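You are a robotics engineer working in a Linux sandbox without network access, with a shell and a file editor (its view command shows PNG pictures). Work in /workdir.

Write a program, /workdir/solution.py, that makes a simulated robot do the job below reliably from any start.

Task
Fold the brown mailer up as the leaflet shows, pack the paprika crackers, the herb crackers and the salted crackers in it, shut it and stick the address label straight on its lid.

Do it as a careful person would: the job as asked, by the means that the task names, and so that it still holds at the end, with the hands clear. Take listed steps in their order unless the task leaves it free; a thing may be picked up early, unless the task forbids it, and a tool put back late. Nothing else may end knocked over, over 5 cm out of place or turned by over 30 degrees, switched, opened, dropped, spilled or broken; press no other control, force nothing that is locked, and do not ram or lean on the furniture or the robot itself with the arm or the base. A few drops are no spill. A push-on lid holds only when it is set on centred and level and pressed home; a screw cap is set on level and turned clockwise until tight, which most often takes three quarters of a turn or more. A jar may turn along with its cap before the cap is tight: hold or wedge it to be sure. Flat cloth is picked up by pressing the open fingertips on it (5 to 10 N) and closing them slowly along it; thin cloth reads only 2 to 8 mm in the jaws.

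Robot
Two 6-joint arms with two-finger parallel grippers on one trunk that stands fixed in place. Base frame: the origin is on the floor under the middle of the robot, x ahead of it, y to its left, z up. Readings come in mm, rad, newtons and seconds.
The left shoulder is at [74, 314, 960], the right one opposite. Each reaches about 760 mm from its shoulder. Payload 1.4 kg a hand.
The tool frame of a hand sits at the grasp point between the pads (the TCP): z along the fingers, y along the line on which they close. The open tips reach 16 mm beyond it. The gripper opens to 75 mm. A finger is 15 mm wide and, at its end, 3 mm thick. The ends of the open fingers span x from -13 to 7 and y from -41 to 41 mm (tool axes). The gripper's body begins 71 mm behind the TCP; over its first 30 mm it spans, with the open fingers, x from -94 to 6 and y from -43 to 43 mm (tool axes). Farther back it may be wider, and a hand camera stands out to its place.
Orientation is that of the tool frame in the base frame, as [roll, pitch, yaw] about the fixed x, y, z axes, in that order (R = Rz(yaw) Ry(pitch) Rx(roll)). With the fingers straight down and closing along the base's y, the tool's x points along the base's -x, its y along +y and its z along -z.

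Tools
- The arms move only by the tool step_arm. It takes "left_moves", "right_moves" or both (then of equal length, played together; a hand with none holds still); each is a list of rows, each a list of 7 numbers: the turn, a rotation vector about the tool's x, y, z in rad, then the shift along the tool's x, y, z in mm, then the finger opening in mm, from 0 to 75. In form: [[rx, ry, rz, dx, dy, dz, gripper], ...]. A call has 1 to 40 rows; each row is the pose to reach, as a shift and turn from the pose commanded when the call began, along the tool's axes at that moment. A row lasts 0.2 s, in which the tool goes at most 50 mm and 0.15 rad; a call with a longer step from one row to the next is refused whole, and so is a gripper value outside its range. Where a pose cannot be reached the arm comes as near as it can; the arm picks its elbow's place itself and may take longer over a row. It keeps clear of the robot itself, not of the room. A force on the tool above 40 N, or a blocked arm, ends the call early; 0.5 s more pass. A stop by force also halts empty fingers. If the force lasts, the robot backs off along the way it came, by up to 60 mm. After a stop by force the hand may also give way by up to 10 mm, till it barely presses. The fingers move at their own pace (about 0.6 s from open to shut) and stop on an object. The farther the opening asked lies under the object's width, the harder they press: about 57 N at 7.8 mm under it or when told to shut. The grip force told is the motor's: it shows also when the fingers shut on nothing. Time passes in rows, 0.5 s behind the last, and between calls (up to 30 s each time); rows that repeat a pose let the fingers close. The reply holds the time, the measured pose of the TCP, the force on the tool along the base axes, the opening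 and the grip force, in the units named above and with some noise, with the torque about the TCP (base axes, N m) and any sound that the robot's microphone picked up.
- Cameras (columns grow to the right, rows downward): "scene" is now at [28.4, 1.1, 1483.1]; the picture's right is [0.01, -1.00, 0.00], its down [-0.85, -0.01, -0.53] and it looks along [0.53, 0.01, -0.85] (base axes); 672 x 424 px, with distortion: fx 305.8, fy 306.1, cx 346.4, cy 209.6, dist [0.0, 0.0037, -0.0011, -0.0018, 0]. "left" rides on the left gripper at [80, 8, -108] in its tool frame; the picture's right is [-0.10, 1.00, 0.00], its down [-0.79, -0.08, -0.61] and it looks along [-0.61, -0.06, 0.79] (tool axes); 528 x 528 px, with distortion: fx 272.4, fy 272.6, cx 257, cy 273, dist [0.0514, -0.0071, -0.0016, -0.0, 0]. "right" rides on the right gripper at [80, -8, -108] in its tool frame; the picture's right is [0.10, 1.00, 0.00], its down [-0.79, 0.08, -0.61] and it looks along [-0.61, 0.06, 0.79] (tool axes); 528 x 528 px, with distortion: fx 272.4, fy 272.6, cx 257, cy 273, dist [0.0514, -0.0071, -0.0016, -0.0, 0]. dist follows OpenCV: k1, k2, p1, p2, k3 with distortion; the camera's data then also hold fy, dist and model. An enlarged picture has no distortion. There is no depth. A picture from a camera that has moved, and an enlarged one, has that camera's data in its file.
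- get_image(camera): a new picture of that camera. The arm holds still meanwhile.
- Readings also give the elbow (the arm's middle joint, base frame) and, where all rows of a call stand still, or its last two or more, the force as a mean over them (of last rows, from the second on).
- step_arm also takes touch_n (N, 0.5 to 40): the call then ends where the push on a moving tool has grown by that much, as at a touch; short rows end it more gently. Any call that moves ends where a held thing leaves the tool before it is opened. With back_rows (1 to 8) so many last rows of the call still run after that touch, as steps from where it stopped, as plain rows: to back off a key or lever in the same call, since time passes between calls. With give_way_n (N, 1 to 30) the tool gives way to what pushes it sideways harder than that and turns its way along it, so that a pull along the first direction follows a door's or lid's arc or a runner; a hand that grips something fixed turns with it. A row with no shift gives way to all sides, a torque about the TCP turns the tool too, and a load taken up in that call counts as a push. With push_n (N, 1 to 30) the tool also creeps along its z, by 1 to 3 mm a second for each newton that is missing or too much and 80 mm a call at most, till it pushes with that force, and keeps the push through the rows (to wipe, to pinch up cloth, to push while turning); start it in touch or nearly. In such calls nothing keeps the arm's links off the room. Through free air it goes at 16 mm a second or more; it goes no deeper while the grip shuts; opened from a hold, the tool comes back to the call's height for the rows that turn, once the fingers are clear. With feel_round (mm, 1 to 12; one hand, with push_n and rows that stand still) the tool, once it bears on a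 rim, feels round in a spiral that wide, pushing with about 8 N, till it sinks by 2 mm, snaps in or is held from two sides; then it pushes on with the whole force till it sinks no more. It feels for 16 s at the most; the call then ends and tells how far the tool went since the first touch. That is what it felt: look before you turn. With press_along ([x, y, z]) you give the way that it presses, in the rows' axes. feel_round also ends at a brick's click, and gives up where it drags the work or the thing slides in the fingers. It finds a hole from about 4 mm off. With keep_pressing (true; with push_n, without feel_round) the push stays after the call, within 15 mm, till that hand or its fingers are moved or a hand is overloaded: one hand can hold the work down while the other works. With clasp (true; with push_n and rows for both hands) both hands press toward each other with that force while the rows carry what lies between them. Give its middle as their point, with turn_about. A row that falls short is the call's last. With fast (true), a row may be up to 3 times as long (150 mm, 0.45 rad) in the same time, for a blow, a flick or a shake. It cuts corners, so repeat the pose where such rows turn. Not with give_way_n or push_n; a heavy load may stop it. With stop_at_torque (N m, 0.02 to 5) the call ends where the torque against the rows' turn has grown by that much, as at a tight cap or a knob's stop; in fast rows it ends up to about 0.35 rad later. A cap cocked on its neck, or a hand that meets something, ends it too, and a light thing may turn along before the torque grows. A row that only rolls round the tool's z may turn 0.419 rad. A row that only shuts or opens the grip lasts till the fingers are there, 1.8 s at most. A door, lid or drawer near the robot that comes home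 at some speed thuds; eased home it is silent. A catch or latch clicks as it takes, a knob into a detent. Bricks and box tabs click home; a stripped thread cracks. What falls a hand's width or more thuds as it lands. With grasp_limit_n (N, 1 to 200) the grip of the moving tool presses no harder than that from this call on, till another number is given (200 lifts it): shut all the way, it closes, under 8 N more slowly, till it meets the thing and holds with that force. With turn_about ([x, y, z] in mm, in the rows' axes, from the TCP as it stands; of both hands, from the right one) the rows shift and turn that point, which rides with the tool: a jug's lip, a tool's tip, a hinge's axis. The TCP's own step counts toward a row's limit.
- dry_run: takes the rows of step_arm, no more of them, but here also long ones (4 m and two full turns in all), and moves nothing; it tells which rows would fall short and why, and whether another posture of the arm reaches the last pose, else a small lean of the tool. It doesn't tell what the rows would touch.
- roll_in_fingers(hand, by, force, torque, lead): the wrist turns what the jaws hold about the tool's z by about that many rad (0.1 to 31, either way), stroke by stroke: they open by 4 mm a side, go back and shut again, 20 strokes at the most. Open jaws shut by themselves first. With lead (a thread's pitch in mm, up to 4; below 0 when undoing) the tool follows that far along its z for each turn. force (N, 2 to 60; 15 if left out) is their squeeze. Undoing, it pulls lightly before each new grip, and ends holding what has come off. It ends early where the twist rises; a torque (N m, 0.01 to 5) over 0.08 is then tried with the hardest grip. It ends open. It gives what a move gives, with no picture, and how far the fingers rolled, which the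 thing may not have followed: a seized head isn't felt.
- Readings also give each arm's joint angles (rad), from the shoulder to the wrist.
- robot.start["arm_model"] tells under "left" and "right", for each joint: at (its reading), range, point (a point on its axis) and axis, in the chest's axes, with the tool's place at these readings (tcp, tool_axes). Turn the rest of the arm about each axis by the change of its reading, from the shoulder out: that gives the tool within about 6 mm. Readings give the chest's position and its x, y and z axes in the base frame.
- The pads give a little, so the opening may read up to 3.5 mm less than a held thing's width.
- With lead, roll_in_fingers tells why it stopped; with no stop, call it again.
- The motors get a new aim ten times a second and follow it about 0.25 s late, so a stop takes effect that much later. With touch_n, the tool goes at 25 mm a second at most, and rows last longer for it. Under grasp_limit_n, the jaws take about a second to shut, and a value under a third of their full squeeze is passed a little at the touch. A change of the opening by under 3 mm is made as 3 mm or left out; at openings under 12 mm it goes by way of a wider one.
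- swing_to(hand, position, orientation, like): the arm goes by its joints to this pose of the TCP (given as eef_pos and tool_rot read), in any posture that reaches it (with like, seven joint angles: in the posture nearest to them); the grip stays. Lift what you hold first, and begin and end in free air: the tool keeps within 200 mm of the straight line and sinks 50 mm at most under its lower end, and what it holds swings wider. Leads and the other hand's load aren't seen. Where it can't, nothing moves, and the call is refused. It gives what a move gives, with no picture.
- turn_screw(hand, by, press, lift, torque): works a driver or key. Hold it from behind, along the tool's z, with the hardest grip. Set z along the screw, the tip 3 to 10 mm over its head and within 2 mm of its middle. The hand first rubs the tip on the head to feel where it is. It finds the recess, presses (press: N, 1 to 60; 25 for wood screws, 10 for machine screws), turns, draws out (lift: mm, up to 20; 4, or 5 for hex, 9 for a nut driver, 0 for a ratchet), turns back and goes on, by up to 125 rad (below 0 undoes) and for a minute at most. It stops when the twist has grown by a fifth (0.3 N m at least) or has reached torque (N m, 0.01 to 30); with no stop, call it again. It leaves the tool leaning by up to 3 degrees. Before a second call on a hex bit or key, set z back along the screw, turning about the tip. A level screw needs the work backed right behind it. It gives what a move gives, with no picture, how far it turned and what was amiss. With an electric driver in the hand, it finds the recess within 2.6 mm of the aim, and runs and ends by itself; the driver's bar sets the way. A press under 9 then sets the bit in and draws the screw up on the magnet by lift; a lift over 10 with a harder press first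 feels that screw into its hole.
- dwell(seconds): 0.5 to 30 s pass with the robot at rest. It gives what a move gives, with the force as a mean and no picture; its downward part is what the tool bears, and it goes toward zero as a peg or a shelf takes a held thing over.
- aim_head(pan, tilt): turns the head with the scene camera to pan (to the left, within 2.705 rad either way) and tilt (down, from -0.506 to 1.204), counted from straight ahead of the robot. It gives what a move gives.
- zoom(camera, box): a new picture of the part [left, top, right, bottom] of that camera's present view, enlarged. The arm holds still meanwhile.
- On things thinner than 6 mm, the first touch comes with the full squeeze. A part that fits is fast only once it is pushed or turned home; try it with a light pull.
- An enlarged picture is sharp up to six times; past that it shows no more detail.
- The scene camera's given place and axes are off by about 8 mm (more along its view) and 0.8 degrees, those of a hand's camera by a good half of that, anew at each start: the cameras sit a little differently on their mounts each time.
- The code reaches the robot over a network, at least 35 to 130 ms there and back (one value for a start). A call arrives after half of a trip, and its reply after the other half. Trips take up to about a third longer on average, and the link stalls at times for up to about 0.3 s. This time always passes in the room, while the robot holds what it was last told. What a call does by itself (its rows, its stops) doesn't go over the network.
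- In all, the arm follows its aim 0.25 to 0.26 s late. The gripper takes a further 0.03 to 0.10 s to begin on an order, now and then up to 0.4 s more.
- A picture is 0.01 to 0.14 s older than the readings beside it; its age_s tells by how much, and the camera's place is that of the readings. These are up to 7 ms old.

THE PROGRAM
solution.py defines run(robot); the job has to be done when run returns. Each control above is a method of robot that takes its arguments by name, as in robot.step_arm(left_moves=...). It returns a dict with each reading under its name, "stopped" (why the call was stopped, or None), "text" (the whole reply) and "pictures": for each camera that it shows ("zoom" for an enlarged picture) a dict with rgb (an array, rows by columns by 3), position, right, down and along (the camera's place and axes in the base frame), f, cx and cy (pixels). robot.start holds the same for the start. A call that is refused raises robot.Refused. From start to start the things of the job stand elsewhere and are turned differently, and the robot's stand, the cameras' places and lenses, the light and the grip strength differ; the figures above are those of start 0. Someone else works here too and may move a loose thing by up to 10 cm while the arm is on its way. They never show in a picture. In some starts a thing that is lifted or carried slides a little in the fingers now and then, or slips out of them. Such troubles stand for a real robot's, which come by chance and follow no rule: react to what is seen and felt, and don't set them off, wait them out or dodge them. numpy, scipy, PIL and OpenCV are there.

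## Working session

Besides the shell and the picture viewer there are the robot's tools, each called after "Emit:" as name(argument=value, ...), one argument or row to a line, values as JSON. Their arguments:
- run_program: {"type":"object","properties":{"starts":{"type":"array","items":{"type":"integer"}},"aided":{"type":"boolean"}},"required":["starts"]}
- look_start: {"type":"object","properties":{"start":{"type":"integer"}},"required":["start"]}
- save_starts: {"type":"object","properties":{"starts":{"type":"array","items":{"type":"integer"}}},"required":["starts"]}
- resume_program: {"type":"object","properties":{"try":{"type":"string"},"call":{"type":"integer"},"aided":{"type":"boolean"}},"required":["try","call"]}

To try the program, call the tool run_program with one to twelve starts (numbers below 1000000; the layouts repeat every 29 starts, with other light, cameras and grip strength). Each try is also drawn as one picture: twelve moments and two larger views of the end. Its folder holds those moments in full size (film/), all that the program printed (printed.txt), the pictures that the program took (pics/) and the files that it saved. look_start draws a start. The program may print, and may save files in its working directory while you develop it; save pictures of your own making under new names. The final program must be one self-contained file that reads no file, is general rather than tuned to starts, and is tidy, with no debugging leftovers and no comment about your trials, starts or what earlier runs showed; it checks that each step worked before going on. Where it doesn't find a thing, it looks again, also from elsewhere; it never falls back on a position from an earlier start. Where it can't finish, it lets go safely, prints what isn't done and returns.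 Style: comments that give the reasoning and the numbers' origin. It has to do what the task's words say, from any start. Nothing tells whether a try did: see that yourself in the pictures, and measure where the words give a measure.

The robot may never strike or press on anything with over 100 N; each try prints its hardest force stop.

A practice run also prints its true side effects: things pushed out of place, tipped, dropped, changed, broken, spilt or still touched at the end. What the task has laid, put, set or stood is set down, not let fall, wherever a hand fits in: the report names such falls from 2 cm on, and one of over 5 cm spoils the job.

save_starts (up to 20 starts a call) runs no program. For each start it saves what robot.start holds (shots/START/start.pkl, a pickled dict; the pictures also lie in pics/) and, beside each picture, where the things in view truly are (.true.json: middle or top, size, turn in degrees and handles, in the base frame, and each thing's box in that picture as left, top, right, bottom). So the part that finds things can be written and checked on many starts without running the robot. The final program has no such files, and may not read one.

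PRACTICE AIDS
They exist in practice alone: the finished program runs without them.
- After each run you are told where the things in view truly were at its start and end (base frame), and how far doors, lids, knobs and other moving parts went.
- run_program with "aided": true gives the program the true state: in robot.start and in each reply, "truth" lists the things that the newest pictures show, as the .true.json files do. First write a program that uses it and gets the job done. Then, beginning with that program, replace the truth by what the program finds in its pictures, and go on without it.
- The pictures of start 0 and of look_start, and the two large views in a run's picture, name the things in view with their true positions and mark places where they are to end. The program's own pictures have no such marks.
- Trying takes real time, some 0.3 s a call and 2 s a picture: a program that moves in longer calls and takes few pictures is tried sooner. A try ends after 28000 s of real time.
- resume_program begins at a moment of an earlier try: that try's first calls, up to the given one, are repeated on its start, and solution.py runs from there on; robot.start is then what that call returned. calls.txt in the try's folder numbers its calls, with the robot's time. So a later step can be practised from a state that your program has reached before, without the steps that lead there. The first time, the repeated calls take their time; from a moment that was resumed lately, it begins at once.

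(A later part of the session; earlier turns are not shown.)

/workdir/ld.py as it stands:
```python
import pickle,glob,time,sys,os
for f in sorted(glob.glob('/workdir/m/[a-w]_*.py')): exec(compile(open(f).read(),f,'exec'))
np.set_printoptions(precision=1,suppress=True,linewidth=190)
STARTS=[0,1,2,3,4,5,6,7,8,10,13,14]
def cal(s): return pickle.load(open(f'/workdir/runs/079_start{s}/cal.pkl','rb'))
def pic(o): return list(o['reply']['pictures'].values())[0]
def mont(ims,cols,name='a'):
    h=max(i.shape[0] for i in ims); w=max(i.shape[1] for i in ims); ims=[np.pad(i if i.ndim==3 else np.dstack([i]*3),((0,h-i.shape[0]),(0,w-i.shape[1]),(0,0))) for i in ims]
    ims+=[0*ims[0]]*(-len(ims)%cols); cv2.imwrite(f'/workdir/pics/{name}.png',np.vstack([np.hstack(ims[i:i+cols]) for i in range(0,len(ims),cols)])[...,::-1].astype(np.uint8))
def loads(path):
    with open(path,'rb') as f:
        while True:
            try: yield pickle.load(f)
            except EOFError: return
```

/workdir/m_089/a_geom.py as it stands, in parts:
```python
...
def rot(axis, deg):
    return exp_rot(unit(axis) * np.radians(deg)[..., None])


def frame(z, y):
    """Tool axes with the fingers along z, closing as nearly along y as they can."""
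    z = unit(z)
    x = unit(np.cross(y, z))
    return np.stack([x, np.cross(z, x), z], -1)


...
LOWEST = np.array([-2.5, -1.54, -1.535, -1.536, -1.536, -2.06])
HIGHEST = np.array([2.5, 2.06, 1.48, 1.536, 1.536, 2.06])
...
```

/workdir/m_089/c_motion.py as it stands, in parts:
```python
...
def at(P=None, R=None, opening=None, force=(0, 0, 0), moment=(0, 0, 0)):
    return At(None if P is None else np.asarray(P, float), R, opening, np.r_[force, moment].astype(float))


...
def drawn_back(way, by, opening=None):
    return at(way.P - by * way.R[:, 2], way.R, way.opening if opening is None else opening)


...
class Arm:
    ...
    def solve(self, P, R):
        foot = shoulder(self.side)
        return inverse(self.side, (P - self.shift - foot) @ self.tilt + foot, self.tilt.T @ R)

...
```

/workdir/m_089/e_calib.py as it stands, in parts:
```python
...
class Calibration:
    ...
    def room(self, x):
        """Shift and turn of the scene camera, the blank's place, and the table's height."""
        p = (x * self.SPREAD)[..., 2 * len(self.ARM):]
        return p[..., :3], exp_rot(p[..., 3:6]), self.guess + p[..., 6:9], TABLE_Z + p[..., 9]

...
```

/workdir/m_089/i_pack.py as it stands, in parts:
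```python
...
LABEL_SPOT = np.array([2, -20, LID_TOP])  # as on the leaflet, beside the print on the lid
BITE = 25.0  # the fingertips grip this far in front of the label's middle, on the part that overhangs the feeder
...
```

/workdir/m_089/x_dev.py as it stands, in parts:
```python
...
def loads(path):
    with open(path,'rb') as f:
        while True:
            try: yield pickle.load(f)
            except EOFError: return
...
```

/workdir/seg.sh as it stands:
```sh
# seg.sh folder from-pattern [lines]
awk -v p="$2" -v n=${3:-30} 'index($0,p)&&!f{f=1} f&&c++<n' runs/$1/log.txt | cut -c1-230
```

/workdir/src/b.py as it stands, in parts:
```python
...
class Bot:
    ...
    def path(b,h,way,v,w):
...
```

```bash
cd /workdir && for s in 15 16 17 18 20 21 22 23 24 25 26; do echo "-- $s"; grep -E "peel_label" runs/089_start$s/log.txt | head -4 | cut -c1-150; done; for s in 60 67 72; do echo "-- $s"; grep -E "peel_label" runs/087_start$s/log.txt | head -4 | cut -c1-150; done
```

```text
-- 15
345 697s peel_label/move x12 R(-108,-313,109) e(1,1,2) F(1,-1,0) w43.7 off(-1,0,0) tilt 0  
347 700s put_label_on/peel_label x8 R(-74,-318,84) e(0,0,0) F(-1,0,2) w0.4 addre(-48,-316,85|85,0)  STOP stopped in row 6 (right hand): the force on t
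-- 16
340 716s peel_label/move x13 R(-139,-331,114) e(-1,0,-1) F(1,1,0) w43.8 off(0,-1,-1) tilt 0  
342 719s put_label_on/peel_label x8 R(-105,-337,90) e(0,0,0) F(2,-1,0) w0.3 addre(-74,-335,87|88,1)  STOP stopped in row 6 (right hand): the force on 
-- 17
342 687s peel_label/move x12 R(-110,-290,109) e(-1,1,0) F(2,-1,0) w43.7 off(-1,0,0) tilt 0  
344 690s put_label_on/peel_label x8 R(-83,-294,76) e(0,0,0) F(0,0,2) w0.0 addre(-49,-293,74|-90,3)  STOP stopped in row 6 (right hand): the force on t
358 704s peel_label/move x13 R(-103,-295,109) e(1,1,1) F(1,0,0) w44.5   
360 707s put_label_on/peel_label x8 R(-74,-295,75) e(11,-2,10) F(-2,0,5) w0.2 addre(-37,-293,84|-90,0)  
-- 18
332 667s peel_label/move x13 R(-71,-385,109) e(0,1,1) F(1,1,-1) w43.9 off(0,0,0) tilt 0  
334 670s put_label_on/peel_label x8 R(-42,-386,75) e(10,-3,10) F(-3,1,5) w0.3 addre(-1,-387,84|89,0)  
335 672s put_label_on/peel_label x7 R(-47,-386,105) e(1,1,2) F(1,0,-1) w0.3 addre(-18,-384,95|89,28)  
336 674s put_label_on/peel_label x4 R(-47,-386,165) e(0,0,1) F(0,1,-2) w0.3 addre(-28,-384,142|89,53)  
-- 20
347 691s peel_label/move x12 R(-147,-384,114) e(0,0,2) F(0,0,0) w43.9 off(-1,0,1) tilt 0  
349 694s put_label_on/peel_label x8 R(-117,-396,92) e(0,0,0) F(2,-1,0) w0.0 addre(-88,-400,85|75,0)  STOP stopped in row 6 (right hand): the force on 
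-- 21
388 769s peel_label/move x13 R(-62,-383,104) e(0,0,5) F(0,0,2) w44.0 off(0,1,-1) tilt 0  
390 771s put_label_on/peel_label x8 R(-25,-386,84) e(0,0,0) F(1,0,0) w0.3 addre(5,-386,83|89,0)  STOP stopped in row 6 (right hand): the force on the 
-- 22
383 786s peel_label/move x15 R(-6,-402,98) e(-3,1,-3) F(1,0,1) w44.0 off(0,0,0) tilt 0  
385 789s put_label_on/peel_label x8 R(32,-406,75) e(2,0,5) F(0,0,2) w0.2 addre(59,-406,82|85,0)  
386 791s put_label_on/peel_label x7 R(27,-406,105) e(-2,1,1) F(1,0,-1) w0.2 addre(48,-403,94|85,29)  
387 792s put_label_on/peel_label x4 R(27,-406,165) e(0,-1,2) F(1,1,-1) w0.2 addre(48,-405,152|85,34)  
-- 23
331 673s peel_label/move x11 R(-92,-380,109) e(0,0,2) F(1,0,0) w43.8 off(-1,0,0) tilt 0  
333 676s put_label_on/peel_label x8 R(-64,-388,75) e(10,-4,10) F(-3,2,6) w0.3 addre(-27,-397,85|76,0)  
334 678s put_label_on/peel_label x7 R(-69,-388,105) e(1,-1,3) F(0,-1,-1) w0.3 addre(-43,-392,96|76,30)  
335 679s put_label_on/peel_label x4 R(-69,-388,165) e(0,-1,2) F(-1,1,-2) w0.3 addre(-51,-391,145|76,53)  
-- 24
346 697s peel_label/move x13 R(-106,-383,104) e(-1,2,-4) F(0,1,1) w43.6 off(0,0,-1) tilt 0  
348 700s put_label_on/peel_label x8 R(-72,-387,75) e(5,-2,8) F(-3,1,2) w0.1 addre(-37,-391,83|84,0)  
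349 702s put_label_on/peel_label x7 R(-77,-387,105) e(1,0,2) F(0,0,0) w0.1 addre(-49,-387,95|84,28)  
350 704s put_label_on/peel_label x5 R(-77,-387,165) e(-1,1,0) F(1,1,-2) w0.1 addre(-54,-386,146|84,44)  
-- 25
340 686s peel_label/move x12 R(-79,-371,109) e(1,0,3) F(0,-1,1) w44.0 off(0,0,0) tilt 0  
342 689s put_label_on/peel_label x8 R(-39,-378,86) e(0,0,0) F(1,0,2) w0.0 addre(-10,-376,84|85,0)  STOP stopped in row 6 (right hand): the force on th
-- 26
350 716s peel_label/move x11 R(-107,-268,109) e(-1,1,2) F(0,0,0) w43.6 off(-1,1,0) tilt 0  
352 719s put_label_on/peel_label x8 R(-75,-278,86) e(0,0,0) F(0,0,0) w0.4 addre(-47,-287,84|72,1)  STOP stopped in row 6 (right hand): the force on th
-- 60
343 679s peel_label/move x14 R(-111,-237,97) e(-1,-2,-3) F(-1,0,0) w43.7 off(0,0,0) tilt 0  
346 683s put_label_on/peel_label x8 R(-73,-248,75) e(8,3,7) F(0,0,1) w0.3 addre(-40,-253,84|73,7)  
347 685s put_label_on/peel_label x7 R(-78,-248,105) e(1,1,2) F(0,0,-2) w0.3 addre(-54,-256,95|73,30)  
348 686s put_label_on/peel_label x4 R(-78,-248,165) e(1,0,2) F(0,-1,0) w0.3 addre(-55,-255,153|73,34)  
-- 67
427 830s peel_label/move x15 R(-38,-414,97) e(-3,1,-4) F(0,0,2) w43.7 off(2,1,0) tilt 0  
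430 833s put_label_on/peel_label x8 R(-1,-405,75) e(2,-1,4) F(-2,0,2) w0.4 addre(25,-397,81|-75,0)  
431 835s put_label_on/peel_label x7 R(-6,-405,105) e(-1,0,1) F(1,-1,-1) w0.4 addre(13,-396,94|-75,29)  
432 837s put_label_on/peel_label x5 R(-6,-405,165) e(0,0,4) F(0,1,-1) w0.4 addre(14,-398,152|-75,34)  
-- 72
340 650s peel_label/move x12 R(-95,-225,104) e(-2,-1,-3) F(0,-1,0) w44.1 off(0,0,0) tilt 0  
343 652s put_label_on/peel_label x8 R(-60,-230,75) e(3,0,6) F(-3,1,3) w0.3 addre(-31,-232,83|82,0)  
344 654s put_label_on/peel_label x7 R(-65,-230,105) e(1,-1,3) F(0,-1,0) w0.3 addre(-42,-234,95|82,31)  
345 656s put_label_on/peel_label x4 R(-65,-230,165) e(0,-2,2) F(-1,0,-1) w0.3 addre(-48,-233,149|82,44)  
```

```bash
cd /workdir && cat > q9.py <<'E'
exec(open('tr.py').read())
ims=[]
for f in ('089_start15','089_start22'):
    R=list(loads(f'runs/{f}/data.pkl'))
    r=[r for r in R if r['kind']=='hand' and r['hand']=='right'][0]
    ims.append(cv2.resize(r['view']['rgb'][60:400,90:440],None,fx=2,fy=2,interpolation=cv2.INTER_CUBIC))
    print({k:v for k,v in r['T'].items() if 'label' in k})
import PIL.Image as I
ps=sorted(glob.glob('runs/089_start15/pics/*zoom*.png')); print([p[-14:] for p in ps[-22:]])
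for n in ('344','348'):
    p=[p for p in ps if os.path.basename(p).startswith(n)]
    if p: ims.append(np.array(I.open(p[0]).convert('RGB')))
mont(ims,2)
E
python3 q9.py; ls runs/089_start15/pics | tail -30 | tr '\n' ' '
```

```text
{'address label': {'name': 'address label', 'centre': [392.0, -350.0, 815.0], 'size': [60.0, 80.0, 0.0], 'yaw': -90.0, 'tilt': 0, 'foot_top_z': [814.0, 816.0]}, 'label feeder': {'name': 'label feeder', 'centre': [435.0, -350.0, 777.0], 'size': [120.0, 118.0, 75.0], 'yaw': -90.0, 'tilt': 0, 'foot_top_z': [740.0, 815.0]}}
{'address label': {'name': 'address label', 'centre': [492.0, -400.0, 815.0], 'size': [60.0, 80.0, 0.0], 'yaw': -90.0, 'tilt': 0, 'foot_top_z': [814.0, 816.0]}, 'label feeder': {'name': 'label feeder', 'centre': [535.0, -400.0, 777.0], 'size': [120.0, 118.0, 75.0], 'yaw': -90.0, 'tilt': 0, 'foot_top_z': [740.0, 815.0]}}
['s/384_zoom.png', 's/385_zoom.png', 's/386_zoom.png', 's/387_zoom.png', 's/389_zoom.png', 's/393_zoom.png', 's/401_zoom.png', 's/402_zoom.png', 's/403_zoom.png', 's/405_zoom.png', 's/406_zoom.png', 's/409_zoom.png', 's/410_zoom.png', 's/411_zoom.png', 's/413_zoom.png', 's/414_zoom.png', 's/417_zoom.png', 's/418_zoom.png', 's/419_zoom.png', 's/421_zoom.png', 's/422_zoom.png', 's/425_zoom.png']
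405_zoom.json 405_zoom.png 406_zoom.json 406_zoom.png 409_zoom.json 409_zoom.png 410_zoom.json 410_zoom.png 411_zoom.json 411_zoom.png 412_scene.json 412_scene.png 413_zoom.json 413_zoom.png 414_zoom.json 414_zoom.png 417_zoom.json 417_zoom.png 418_zoom.json 418_zoom.png 419_zoom.json 419_zoom.png 420_scene.json 420_scene.png 421_zoom.json 421_zoom.png 422_zoom.json 422_zoom.png 425_zoom.json 425_zoom.png 
```

View /workdir/pics/a.png

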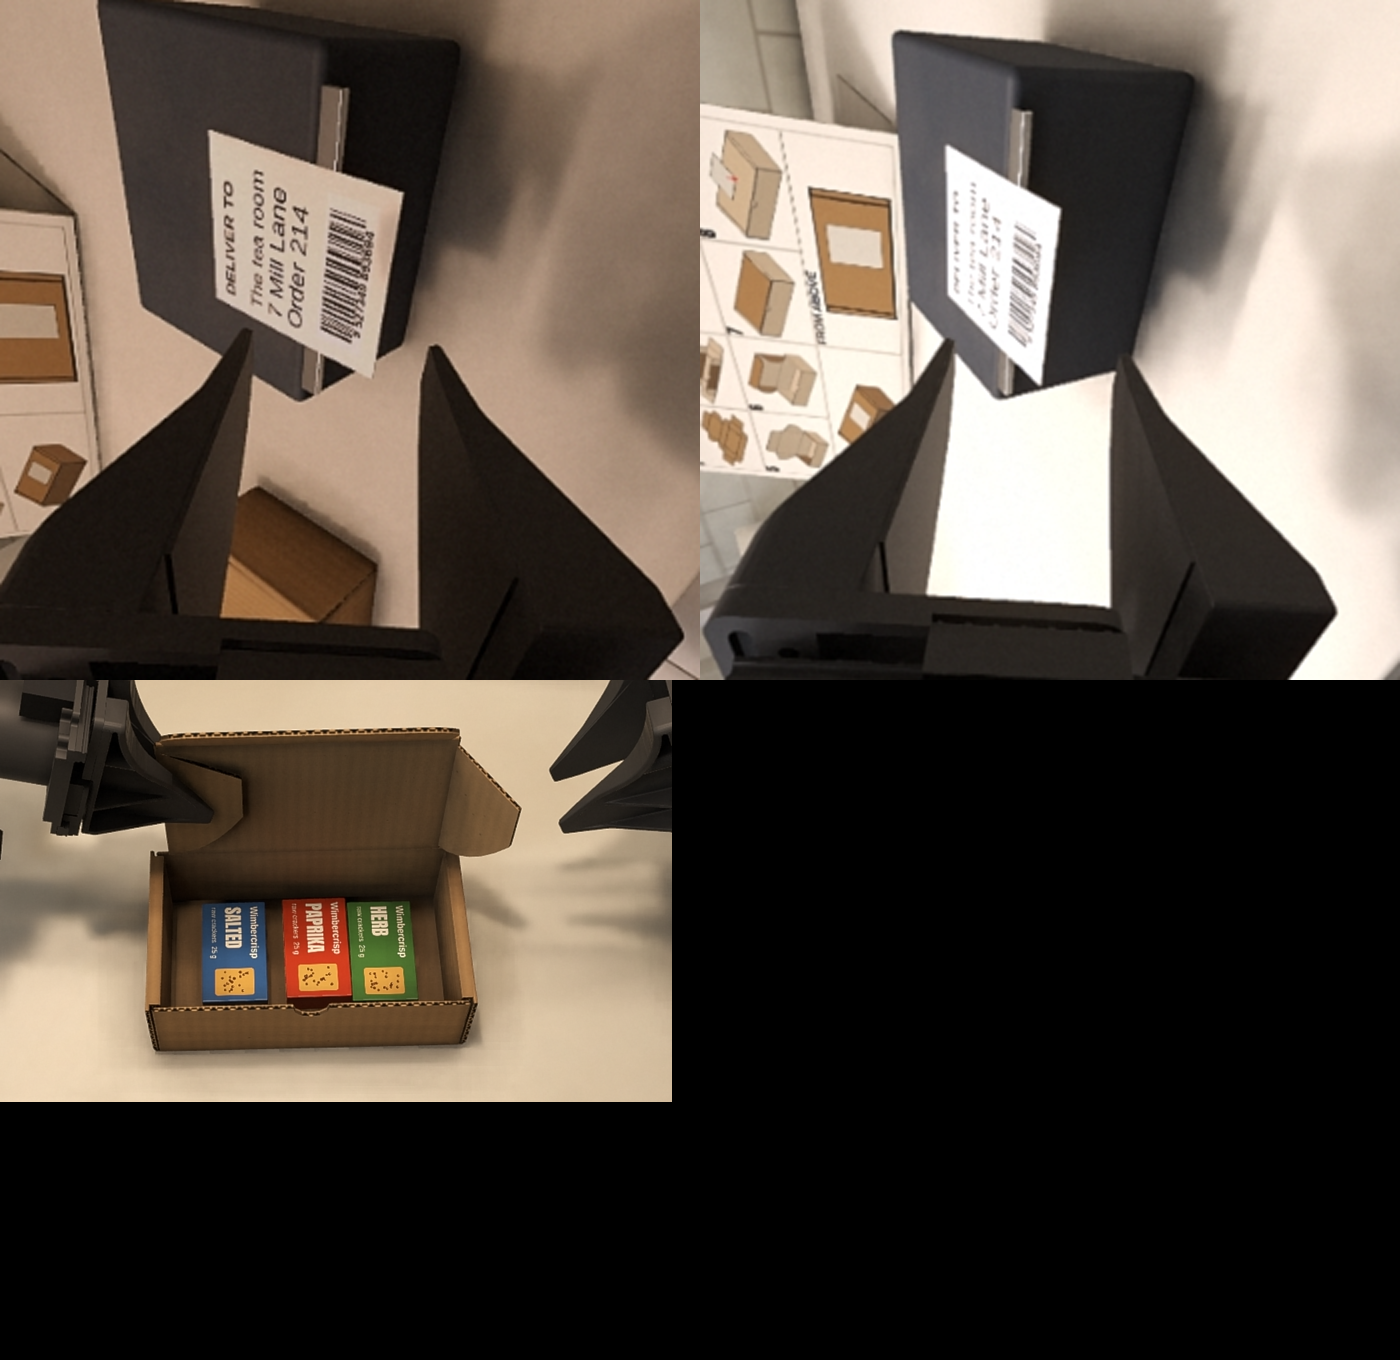

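```bash
cd /workdir && cat > q10.py <<'E'
exec(open('ld.py').read())
LAB=[(492,-350,-90),(424,-404,-94),(420,-218,-96),(426,-414,-91),(426,-313,-87),(442,-450,-90),(455,-264,-96),(401,-464,-95),(392,-450,-90),(443,-384,-73),(378,-371,-82),(411,-412,-89),(386,-326,-77),(481,-458,-88),(422,-237,-91),(392,-350,-90),(380,-355,-87),(408,-315,-92),(425,-366,-86),(412,-481,-75),(376,-406,-99),(469,-372,-86),(492,-400,-90),(405,-407,-100),(445,-369,-86),(434,-369,-89),(404,-306,-102),(370,-480,-72)]
a=Arm(-1)
def lg(m,ax,t,s): return at(m-BITE*ax[:,0],ax@rot(Y,t)@rot(Z,s)@frame(X,-Z),0)
for k,(x,y,w) in enumerate(LAB):
    o=[]
    for s in (0,-15,-30):
        for t in (20,30,40,50,60):
            g=lg(np.array([x,y,815.]),rot(Z,w+90),t,s)
            P=np.array([drawn_back(g,45).P,g.P,g.P+[-5,0,30],g.P+[-5,0,90]]); q,room=a.solve(P,g.R); i=room.argmin(); m=np.minimum(q[i]-LOWEST,HIGHEST-q[i])
            o.append('%5.2f/%d%d'%(room.min(),m.argmin(),i))
        o.append('|')
    print('%2d'%k,x,y,w,*o)
print()
for pl in ((420,-30,5),(400,20,6),(440,-15,5),(365,-39,-5),(437,39,12)):
    o=[]
    for s in (0,-15,-30):
        g=lg(LABEL_SPOT,np.eye(3),30,s); A=rot(Z,pl[2]); P=np.array([g.P+[5,0,75],g.P,g.P+[-42,-20,55]])@A.T+[*pl[:2],740]; q,room=a.solve(P,A@g.R); o.append(room.round(2))
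    print(pl,*[list(x) for x in o])
E
python3 q10.py
```

```text
 0 492 -350 -90 -0.19/30  0.16/20  0.31/20  0.47/50  0.47/50 | -0.05/30  0.26/20  0.39/20  0.57/20  0.60/51 |  0.21/31  0.46/20  0.58/20  0.73/51  0.73/51 |
 1 424 -404 -94 -0.70/30 -0.07/20  0.10/20  0.30/20  0.36/50 | -0.55/30 -0.01/20  0.13/20  0.31/20  0.51/20 | -0.11/31  0.18/20  0.29/20  0.44/20  0.61/20 |
 2 420 -218 -96  0.09/31  0.19/20  0.32/20  0.48/20  0.66/21 |  0.38/40  0.51/20  0.62/21  0.73/21  0.84/33 |  0.27/40  0.41/40  0.56/40  0.69/42  0.58/33 |
 3 426 -414 -91 -0.55/30 -0.03/20  0.12/20  0.25/50  0.25/50 | -0.64/30 -0.03/20  0.11/20  0.29/20  0.43/52 | -0.27/30  0.12/20  0.23/20  0.38/20  0.55/20 |
 4 426 -313 -87 -0.87/30 -0.10/20  0.06/20  0.27/20  0.49/20 | -0.34/30  0.03/20  0.17/20  0.35/20  0.55/20 |  0.08/31  0.28/20  0.40/20  0.54/20  0.68/21 |
 5 442 -450 -90 -0.16/30  0.10/20  0.13/50  0.12/50  0.13/50 | -0.44/30  0.05/20  0.18/20  0.30/52  0.30/52 | -0.31/30  0.15/20  0.25/20  0.39/20  0.42/52 |
 6 455 -264 -96 -0.05/30  0.16/20  0.31/20  0.49/20  0.69/20 |  0.32/31  0.41/20  0.54/20  0.70/20  0.87/21 |  0.31/40  0.44/40  0.57/40  0.70/40  0.73/33 |
 7 401 -464 -95 -0.43/30 -0.02/20  0.13/20  0.13/50  0.14/50 | -0.78/30 -0.07/20  0.06/20  0.24/20  0.33/52 | -0.48/30  0.05/20  0.15/20  0.29/20  0.47/20 |
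 8 392 -450 -90 -0.34/30 -0.04/20  0.02/50  0.02/50  0.05/50 | -1.02/30 -0.14/20 -0.00/20  0.18/20  0.26/52 | -0.76/30 -0.05/20  0.05/20  0.20/20  0.37/20 |
 9 443 -384 -73 -0.00/31 -0.06/50 -0.10/50 -0.10/50 -0.07/50 | -0.57/30 -0.02/20  0.10/20  0.14/50  0.13/52 | -0.66/30 -0.04/30  0.09/20  0.23/20  0.26/51 |
10 378 -371 -82 -1.30/30 -0.21/20 -0.04/20  0.11/50  0.14/50 | -2.75/10 -0.81/30 -0.12/20  0.08/20  0.27/21 | -0.89/30 -0.13/31 -0.01/20  0.14/20  0.31/21 |
11 411 -412 -89 -0.64/30 -0.08/20  0.08/20  0.18/50  0.19/50 | -0.89/30 -0.10/20  0.04/20  0.22/20  0.38/52 | -0.46/30  0.04/20  0.14/20  0.29/20  0.47/20 |
12 386 -326 -77 -1.57/30 -0.24/20 -0.05/20  0.14/20  0.22/50 | -1.61/30 -0.41/30 -0.09/20  0.10/20  0.29/21 | -0.62/30 -0.06/20  0.05/20  0.20/20  0.35/21 |
13 481 -458 -88  0.06/30  0.17/50  0.12/50  0.11/50  0.11/50 | -0.18/30  0.20/20  0.29/52  0.27/52  0.26/52 | -0.14/30  0.28/20  0.38/20  0.37/52  0.36/52 |
14 422 -237 -91 -0.18/30  0.06/20  0.20/20  0.38/20  0.58/20 |  0.25/20  0.32/20  0.45/20  0.60/20  0.75/21 |  0.28/40  0.42/40  0.56/40  0.69/40  0.74/33 |
15 392 -350 -90 -1.60/30 -0.24/20 -0.04/20  0.16/20  0.37/21 | -0.83/30 -0.12/20  0.03/20  0.22/20  0.40/21 | -0.13/31  0.13/20  0.25/20  0.38/21  0.52/21 |
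16 380 -355 -87 -2.66/10 -0.28/20 -0.08/20  0.13/20  0.32/21 | -1.35/30 -0.21/20 -0.05/20  0.14/20  0.33/21 | -0.36/31  0.02/20  0.14/20  0.28/21  0.42/21 |
17 408 -315 -92 -1.01/30 -0.14/20  0.03/20  0.23/20  0.44/21 | -0.20/31  0.05/20  0.19/20  0.36/20  0.53/21 |  0.25/31  0.34/22  0.44/22  0.56/21  0.69/21 |
18 425 -366 -86 -0.78/30 -0.09/20  0.07/20  0.27/20  0.31/50 | -0.72/30 -0.06/20  0.08/20  0.26/20  0.47/20 | -0.22/30  0.12/20  0.23/20  0.38/20  0.55/20 |
19 412 -481 -75 -0.46/50 -0.51/50 -0.50/50 -0.46/50 -0.40/50 | -0.10/31 -0.11/50 -0.17/50 -0.19/50 -0.18/50 | -0.69/30 -0.12/30  0.04/20  0.00/52 -0.03/52 |
20 376 -406 -99 -1.67/30 -0.25/20 -0.05/20  0.16/20  0.35/21 | -0.94/30 -0.14/20  0.01/20  0.20/20  0.38/21 | -0.18/31  0.11/20  0.22/20  0.36/21  0.49/21 |
21 469 -372 -86 -0.30/30  0.08/20  0.23/20  0.31/50  0.31/50 | -0.31/30  0.11/20  0.24/20  0.42/20  0.46/51 | -0.06/30  0.27/20  0.37/20  0.53/20  0.58/51 |
22 492 -400 -90 -0.13/30  0.19/20  0.34/50  0.33/50  0.33/50 | -0.13/30  0.23/20  0.36/20  0.46/52  0.46/52 |  0.06/30  0.38/20  0.49/20  0.57/51  0.58/51 |
23 405 -407 -100 -1.00/30 -0.13/20  0.04/20  0.25/20  0.46/20 | -0.49/30 -0.01/20  0.13/20  0.31/20  0.51/20 | -0.01/31  0.22/20  0.34/20  0.48/20  0.63/21 |
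24 445 -369 -86 -0.51/30 -0.01/20  0.15/20  0.30/50  0.31/50 | -0.51/30  0.02/20  0.15/20  0.33/20  0.47/51 | -0.15/30  0.18/20  0.29/20  0.44/20  0.61/51 |
25 434 -369 -89 -0.69/30 -0.06/20  0.10/20  0.30/20  0.37/50 | -0.52/30  0.00/20  0.14/20  0.32/20  0.53/20 | -0.09/31  0.19/20  0.31/20  0.46/20  0.63/20 |
26 404 -306 -102 -0.28/30 -0.01/20  0.13/20  0.31/20  0.50/21 |  0.20/20  0.27/20  0.39/20  0.52/21  0.66/21 |  0.27/40  0.42/40  0.56/40  0.69/40  0.73/33 |
27 370 -480 -72 -1.07/50 -0.93/50 -0.81/50 -0.70/50 -0.60/50 | -0.28/50 -0.38/50 -0.40/50 -0.39/50 -0.35/50 | -0.97/30 -0.36/30 -0.10/20 -0.12/50 -0.16/52 |

(420, -30, 5) [np.float64(0.75), np.float64(0.71), np.float64(0.56)] [np.float64(0.56), np.float64(0.55), np.float64(0.52)] [np.float64(0.41), np.float64(0.41), np.float64(0.41)]
(400, 20, 6) [np.float64(0.72), np.float64(0.71), np.float64(0.66)] [np.float64(0.52), np.float64(0.51), np.float64(0.49)] [np.float64(0.42), np.float64(0.42), np.float64(0.43)]
(440, -15, 5) [np.float64(0.81), np.float64(0.8), np.float64(0.65)] [np.float64(0.57), np.float64(0.56), np.float64(0.53)] [np.float64(0.42), np.float64(0.41), np.float64(0.41)]
(365, -39, -5) [np.float64(0.57), np.float64(0.57), np.float64(0.52)] [np.float64(0.47), np.float64(0.47), np.float64(0.48)] [np.float64(0.21), np.float64(0.38), np.float64(0.22)]
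(437, 39, 12) [np.float64(0.86), np.float64(0.85), np.float64(0.74)] [np.float64(0.6), np.float64(0.6), np.float64(0.57)] [np.float64(0.43), np.float64(0.42), np.float64(0.42)]
```

```bash
cd /workdir && bash seg.sh 089_start21 "===== roll side wall 2" 75 | cut -c1-190 | grep -v -E "^(carry|  cost)" | awk 'NR>8 && NR<42'; echo; bash seg.sh 089_start22 "===== roll side wall 1" 50 | cut -c1-190 | awk 'NR>4 && NR<44'
```

```text
200 418s push_wing_back/move x9 R(15,-130,122) e(-1,1,-3) F(1,-1,0) w0.0   
201 421s roll_over/push_wing_back x13 R(25,-132,122) e(0,-1,0) F(0,0,0) w0.0 rw=-2  
202 424s stand_flap_up/move x5 R(-5,-224,75) e(-1,-1,-2) F(-1,-1,2) w0.0   
203 425s roll_over/stand_flap_up x4 R(-5,-196,30) e(-2,-1,-2) F(0,-1,0) w0.0 ro=26  
204 428s roll_over/stand_flap_up x9 R(-5,-121,87) e(-1,-2,-5) F(-1,-1,1) w55.6 rfe=89 ro=89  
205 430s roll_over/fold_top x10 R(-5,-79,50) e(-2,-9,-4) F(-1,-3,2) w55.6 rt=98 ri=11 rbe=90  
206 433s roll_over/fold_inner_down x11 R(-5,-90,16) e(1,2,2) F(1,0,3) w23.2 rt=91 ri=70  
207 435s roll_over/seat x9 R(-5,-94,17) e(3,0,3) F(0,1,-2) w8.6 rt=69 ri=110 off(-2,2,0) tilt 0  
208 438s roll_over/seat x9 R(-5,-94,10) e(-2,0,3) F(-1,0,20) w8.6   
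209 440s roll_over/seat x7 R(-5,-94,20) e(2,1,1) F(0,0,-1) w14.6 ri=106  
210 442s roll_over/seat x9 R(-5,-94,17) e(2,0,3) F(0,1,-1) w8.9 ri=110  
211 445s roll_over/seat x10 R(-5,-94,10) e(-4,0,1) F(-1,-1,22) w8.9 rt=73 ri=106  
212 447s roll_over/seat x7 R(-5,-94,20) e(1,-2,-1) F(0,0,-1) w14.9   
213 449s roll_over/seat x9 R(-5,-94,17) e(0,-1,2) F(0,0,0) w8.9   
214 452s roll_over/seat x10 R(-5,-94,10) e(-5,-1,0) F(-1,-1,21) w8.9 rt=76 ri=103  
215 454s roll_over/seat x7 R(-5,-94,20) e(0,-1,-1) F(0,0,0) w15.1   
216 457s roll_over/seat x9 R(-5,-94,85) e(0,-2,-1) F(0,0,-1) w36.2   
TROUBLE roll side wall 2 over the tabs of the right side do not click
218 458s recover/back_off x1 R(-5,-94,85) e(0,-2,-1) F(1,0,-1) w36.2   
219 459s recover/back_off x3 R(-5,-94,85) e(0,-2,0) F(1,-1,-1) w60.2   
220 460s recover/back_off x4 R(-40,-94,146) e(-1,-2,-2) F(0,0,0) w60.2   
221 463s recover/move x10 R(62,-431,332) e(1,-1,0) F(0,0,0) w60.2   
222 464s recover/back_off x2 L(-9,95,28) e(0,1,-1) F(-1,0,0) w8.6   
223 465s recover/back_off x3 L(-9,95,28) e(3,1,0) F(-1,0,0) w32.7   
224 467s recover/back_off x4 L(-38,95,91) e(-1,1,0) F(0,0,0) w32.7   
225 469s recover/move x8 L(-100,324,340) e(-1,2,1) F(1,1,-2) w32.7   
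226 LOOK _run_code/recover 4.0s sh0.96  moved [0.6 1.1 0.2] err [ 1.8 -0.3  0.6] rfe 75>84(89) F 87>87(87) ro 50>88(89) rt 38>90(77) ri 63>85(102) lfe 90>90(89) rbe 79>96(89) B 88>88(87) lo 
===== roll side wall 2 over call 226 t 469 wall 1291 [435.2  50.6 -10.5]
227 LOOK _run_code/roll_side 0.7s sh0.95  moved [ 0. -0.  0.] err [ 1.8 -0.4  0.6] rfe 84>84(89) rt 90>90(77) ri 85>85(102) rbe 96>96(89)
228 476s approach/move x8 L(-33,95,82) e(-1,-2,-1) F(0,0,0) w39.7 off(-2,0,-1) tilt 0  
229 STAYS approach/stays_put True [ 0.2 -0.  -0. ] 0.95
230 479s take_side/take x8 L(-8,95,28) e(0,1,0) F(-1,-1,0) w8.6   
231 482s roll_second/bear x6 L(-8,95,28) e(-1,0,-2) F(-2,1,10) w8.6   

167 LOOK roll_side/roll_first 0.8s sh0.96  moved [ 3.6  0.7 -0.8] err [ 0.5  0.2 -0.1] B 51>51(53)
168 333s pull_lid_upright/move x13 L(143,141,152) e(0,4,-1) F(-2,0,-2) w70.2 off(-1,0,0) tilt 0  
169 336s roll_first/pull_lid_upright x12 L(81,72,119) e(3,5,-3) F(1,2,1) w2.2 B=74 lw=3  
170 338s roll_first/pull_lid_upright x7 L(50,72,121) e(11,7,-4) F(2,2,8) w2.2 L=4  
171 341s roll_first/let_go x7 R(-68,-71,74) e(-1,1,-1) F(1,0,0) w30.4 F=72  
172 345s stand_flap_up/move x16 R(-5,-224,75) e(-1,2,-2) F(0,1,1) w0.0 lo=33  
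173 347s roll_over/stand_flap_up x4 R(-5,-196,30) e(1,0,2) F(2,-1,-1) w0.0   
174 349s roll_over/stand_flap_up x9 R(-5,-121,87) e(1,-3,0) F(1,-2,0) w55.9 rfe=89 ro=89 rbe=89  
175 353s roll_over/fold_top_and_front x15 R(-56,-82,71) e(3,-2,2) F(0,-2,0) w70.8 F=68 rt=16 ri=12  
176 354s roll_over/fold_top_and_front x5 R(-32,-78,67) e(-9,1,-7) F(-4,-3,3) w62.0 F=81 rt=43  
177 357s roll_over/fold_top_and_front x10 R(-32,-66,51) e(-8,-7,-5) F(-3,-1,2) w52.1 F=86 rt=97 off(-1,-2,0) tilt 0  
178 361s roll_over/fold_top_and_front x14 R(-5,-82,50) e(-9,-4,-8) F(-1,0,3) w58.1 rt=95 ri=17  
179 363s roll_over/fold_inner_down x11 R(-5,-90,16) e(-1,0,-3) F(0,-2,2) w21.3 F=83 rt=82 ri=83  
180 366s roll_over/seat x9 R(-5,-94,17) e(-2,-2,-3) F(0,0,-2) w8.8 rt=68 ri=111  
181 368s roll_over/seat x9 R(-5,-94,10) e(-5,-2,0) F(-2,-1,22) w8.8 rt=71 ri=108  
182 370s roll_over/seat x7 R(-5,-94,20) e(0,-2,-2) F(0,-1,0) w15.0   
183 373s roll_over/seat x9 R(-5,-94,17) e(0,-3,1) F(-1,-1,1) w8.8 rt=67 ri=112  
184 375s roll_over/seat x10 R(-5,-94,10) e(-6,-4,2) F(-3,-1,24) w8.8 rt=72 ri=108  
185 377s roll_over/seat x7 R(-5,-94,20) e(0,-2,-1) F(1,0,-1) w15.0   
186 380s roll_over/seat x9 R(-5,-94,17) e(0,-3,2) F(0,-1,0) w8.8   
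187 382s roll_over/seat x10 R(-5,-94,10) e(-6,-5,3) F(-4,0,25) w9.0 rt=78 ri=102  
188 384s roll_over/seat x7 R(-5,-94,20) e(0,-3,-1) F(0,0,0) w15.0   
189 387s roll_over/seat x9 R(-5,-94,85) e(-1,-3,1) F(1,0,-1) w35.9   
TROUBLE roll side wall 1 over the tabs of the right side do not click
191 388s recover/back_off x1 R(-5,-94,85) e(-1,-3,1) F(0,0,0) w35.9   
192 390s recover/back_off x3 R(-5,-94,85) e(-1,-3,1) F(0,0,0) w59.8   
193 391s recover/back_off x4 R(-40,-94,146) e(0,-1,0) F(1,0,0) w59.8 lo=30  
194 393s recover/move x8 R(-140,-362,342) e(-4,0,3) F(0,0,-2) w59.8 B=86  
195 394s recover/back_off x2 L(50,72,121) e(2,2,-2) F(-1,1,0) w2.2 L=1 off(-11,-5,0) tilt 0  
196 396s recover/back_off x3 L(50,72,121) e(1,2,-1) F(0,-1,0) w26.2 lw=7  
197 397s recover/back_off x4 L(53,126,166) e(3,2,-2) F(-1,1,-1) w26.2   
198 400s recover/move x13 L(40,399,340) e(-1,0,2) F(0,0,-2) w26.2   
199 LOOK _run_code/recover 4.8s sh0.94  moved [-8.9 -7.3  0.5] err [ 0.6  0.9 -0.6] li 3>3(1) lt 2>3(1) lfe 74>74(75) F 74>82(83) lo 33>28(30) rfe 74>73(89) lbe 76>76(77) ro 50>90(89) rt 38>
===== roll side wall 1 over call 199 t 400 wall 1080 [444.7 -13.3  14.7]
200 LOOK hold_front/take_front 1.8s sh0.98  moved [-0.   0.2 -0. ] err [ 0.6  1.2 -0.6] F 82>82(83) rfe 73>81(89) rt 84>84(78) ri 94>94(101) rbe 77>78(89)
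201 411s approach/move x14 L(-67,70,74) e(-3,1,-3) F(-1,2,1) w44.2 off(-1,-1,1) tilt 0  
202 STAYS approach/stays_put True [-0.4  0.   0.1] 0.94
203 414s take_front/take x7 L(-61,45,31) e(0,0,-1) F(-1,1,1) w2.2 B=83  
204 415s hold_front/take_front x1 L(-59,45,31) e(1,-1,1) F(-1,1,0) w2.2   
```

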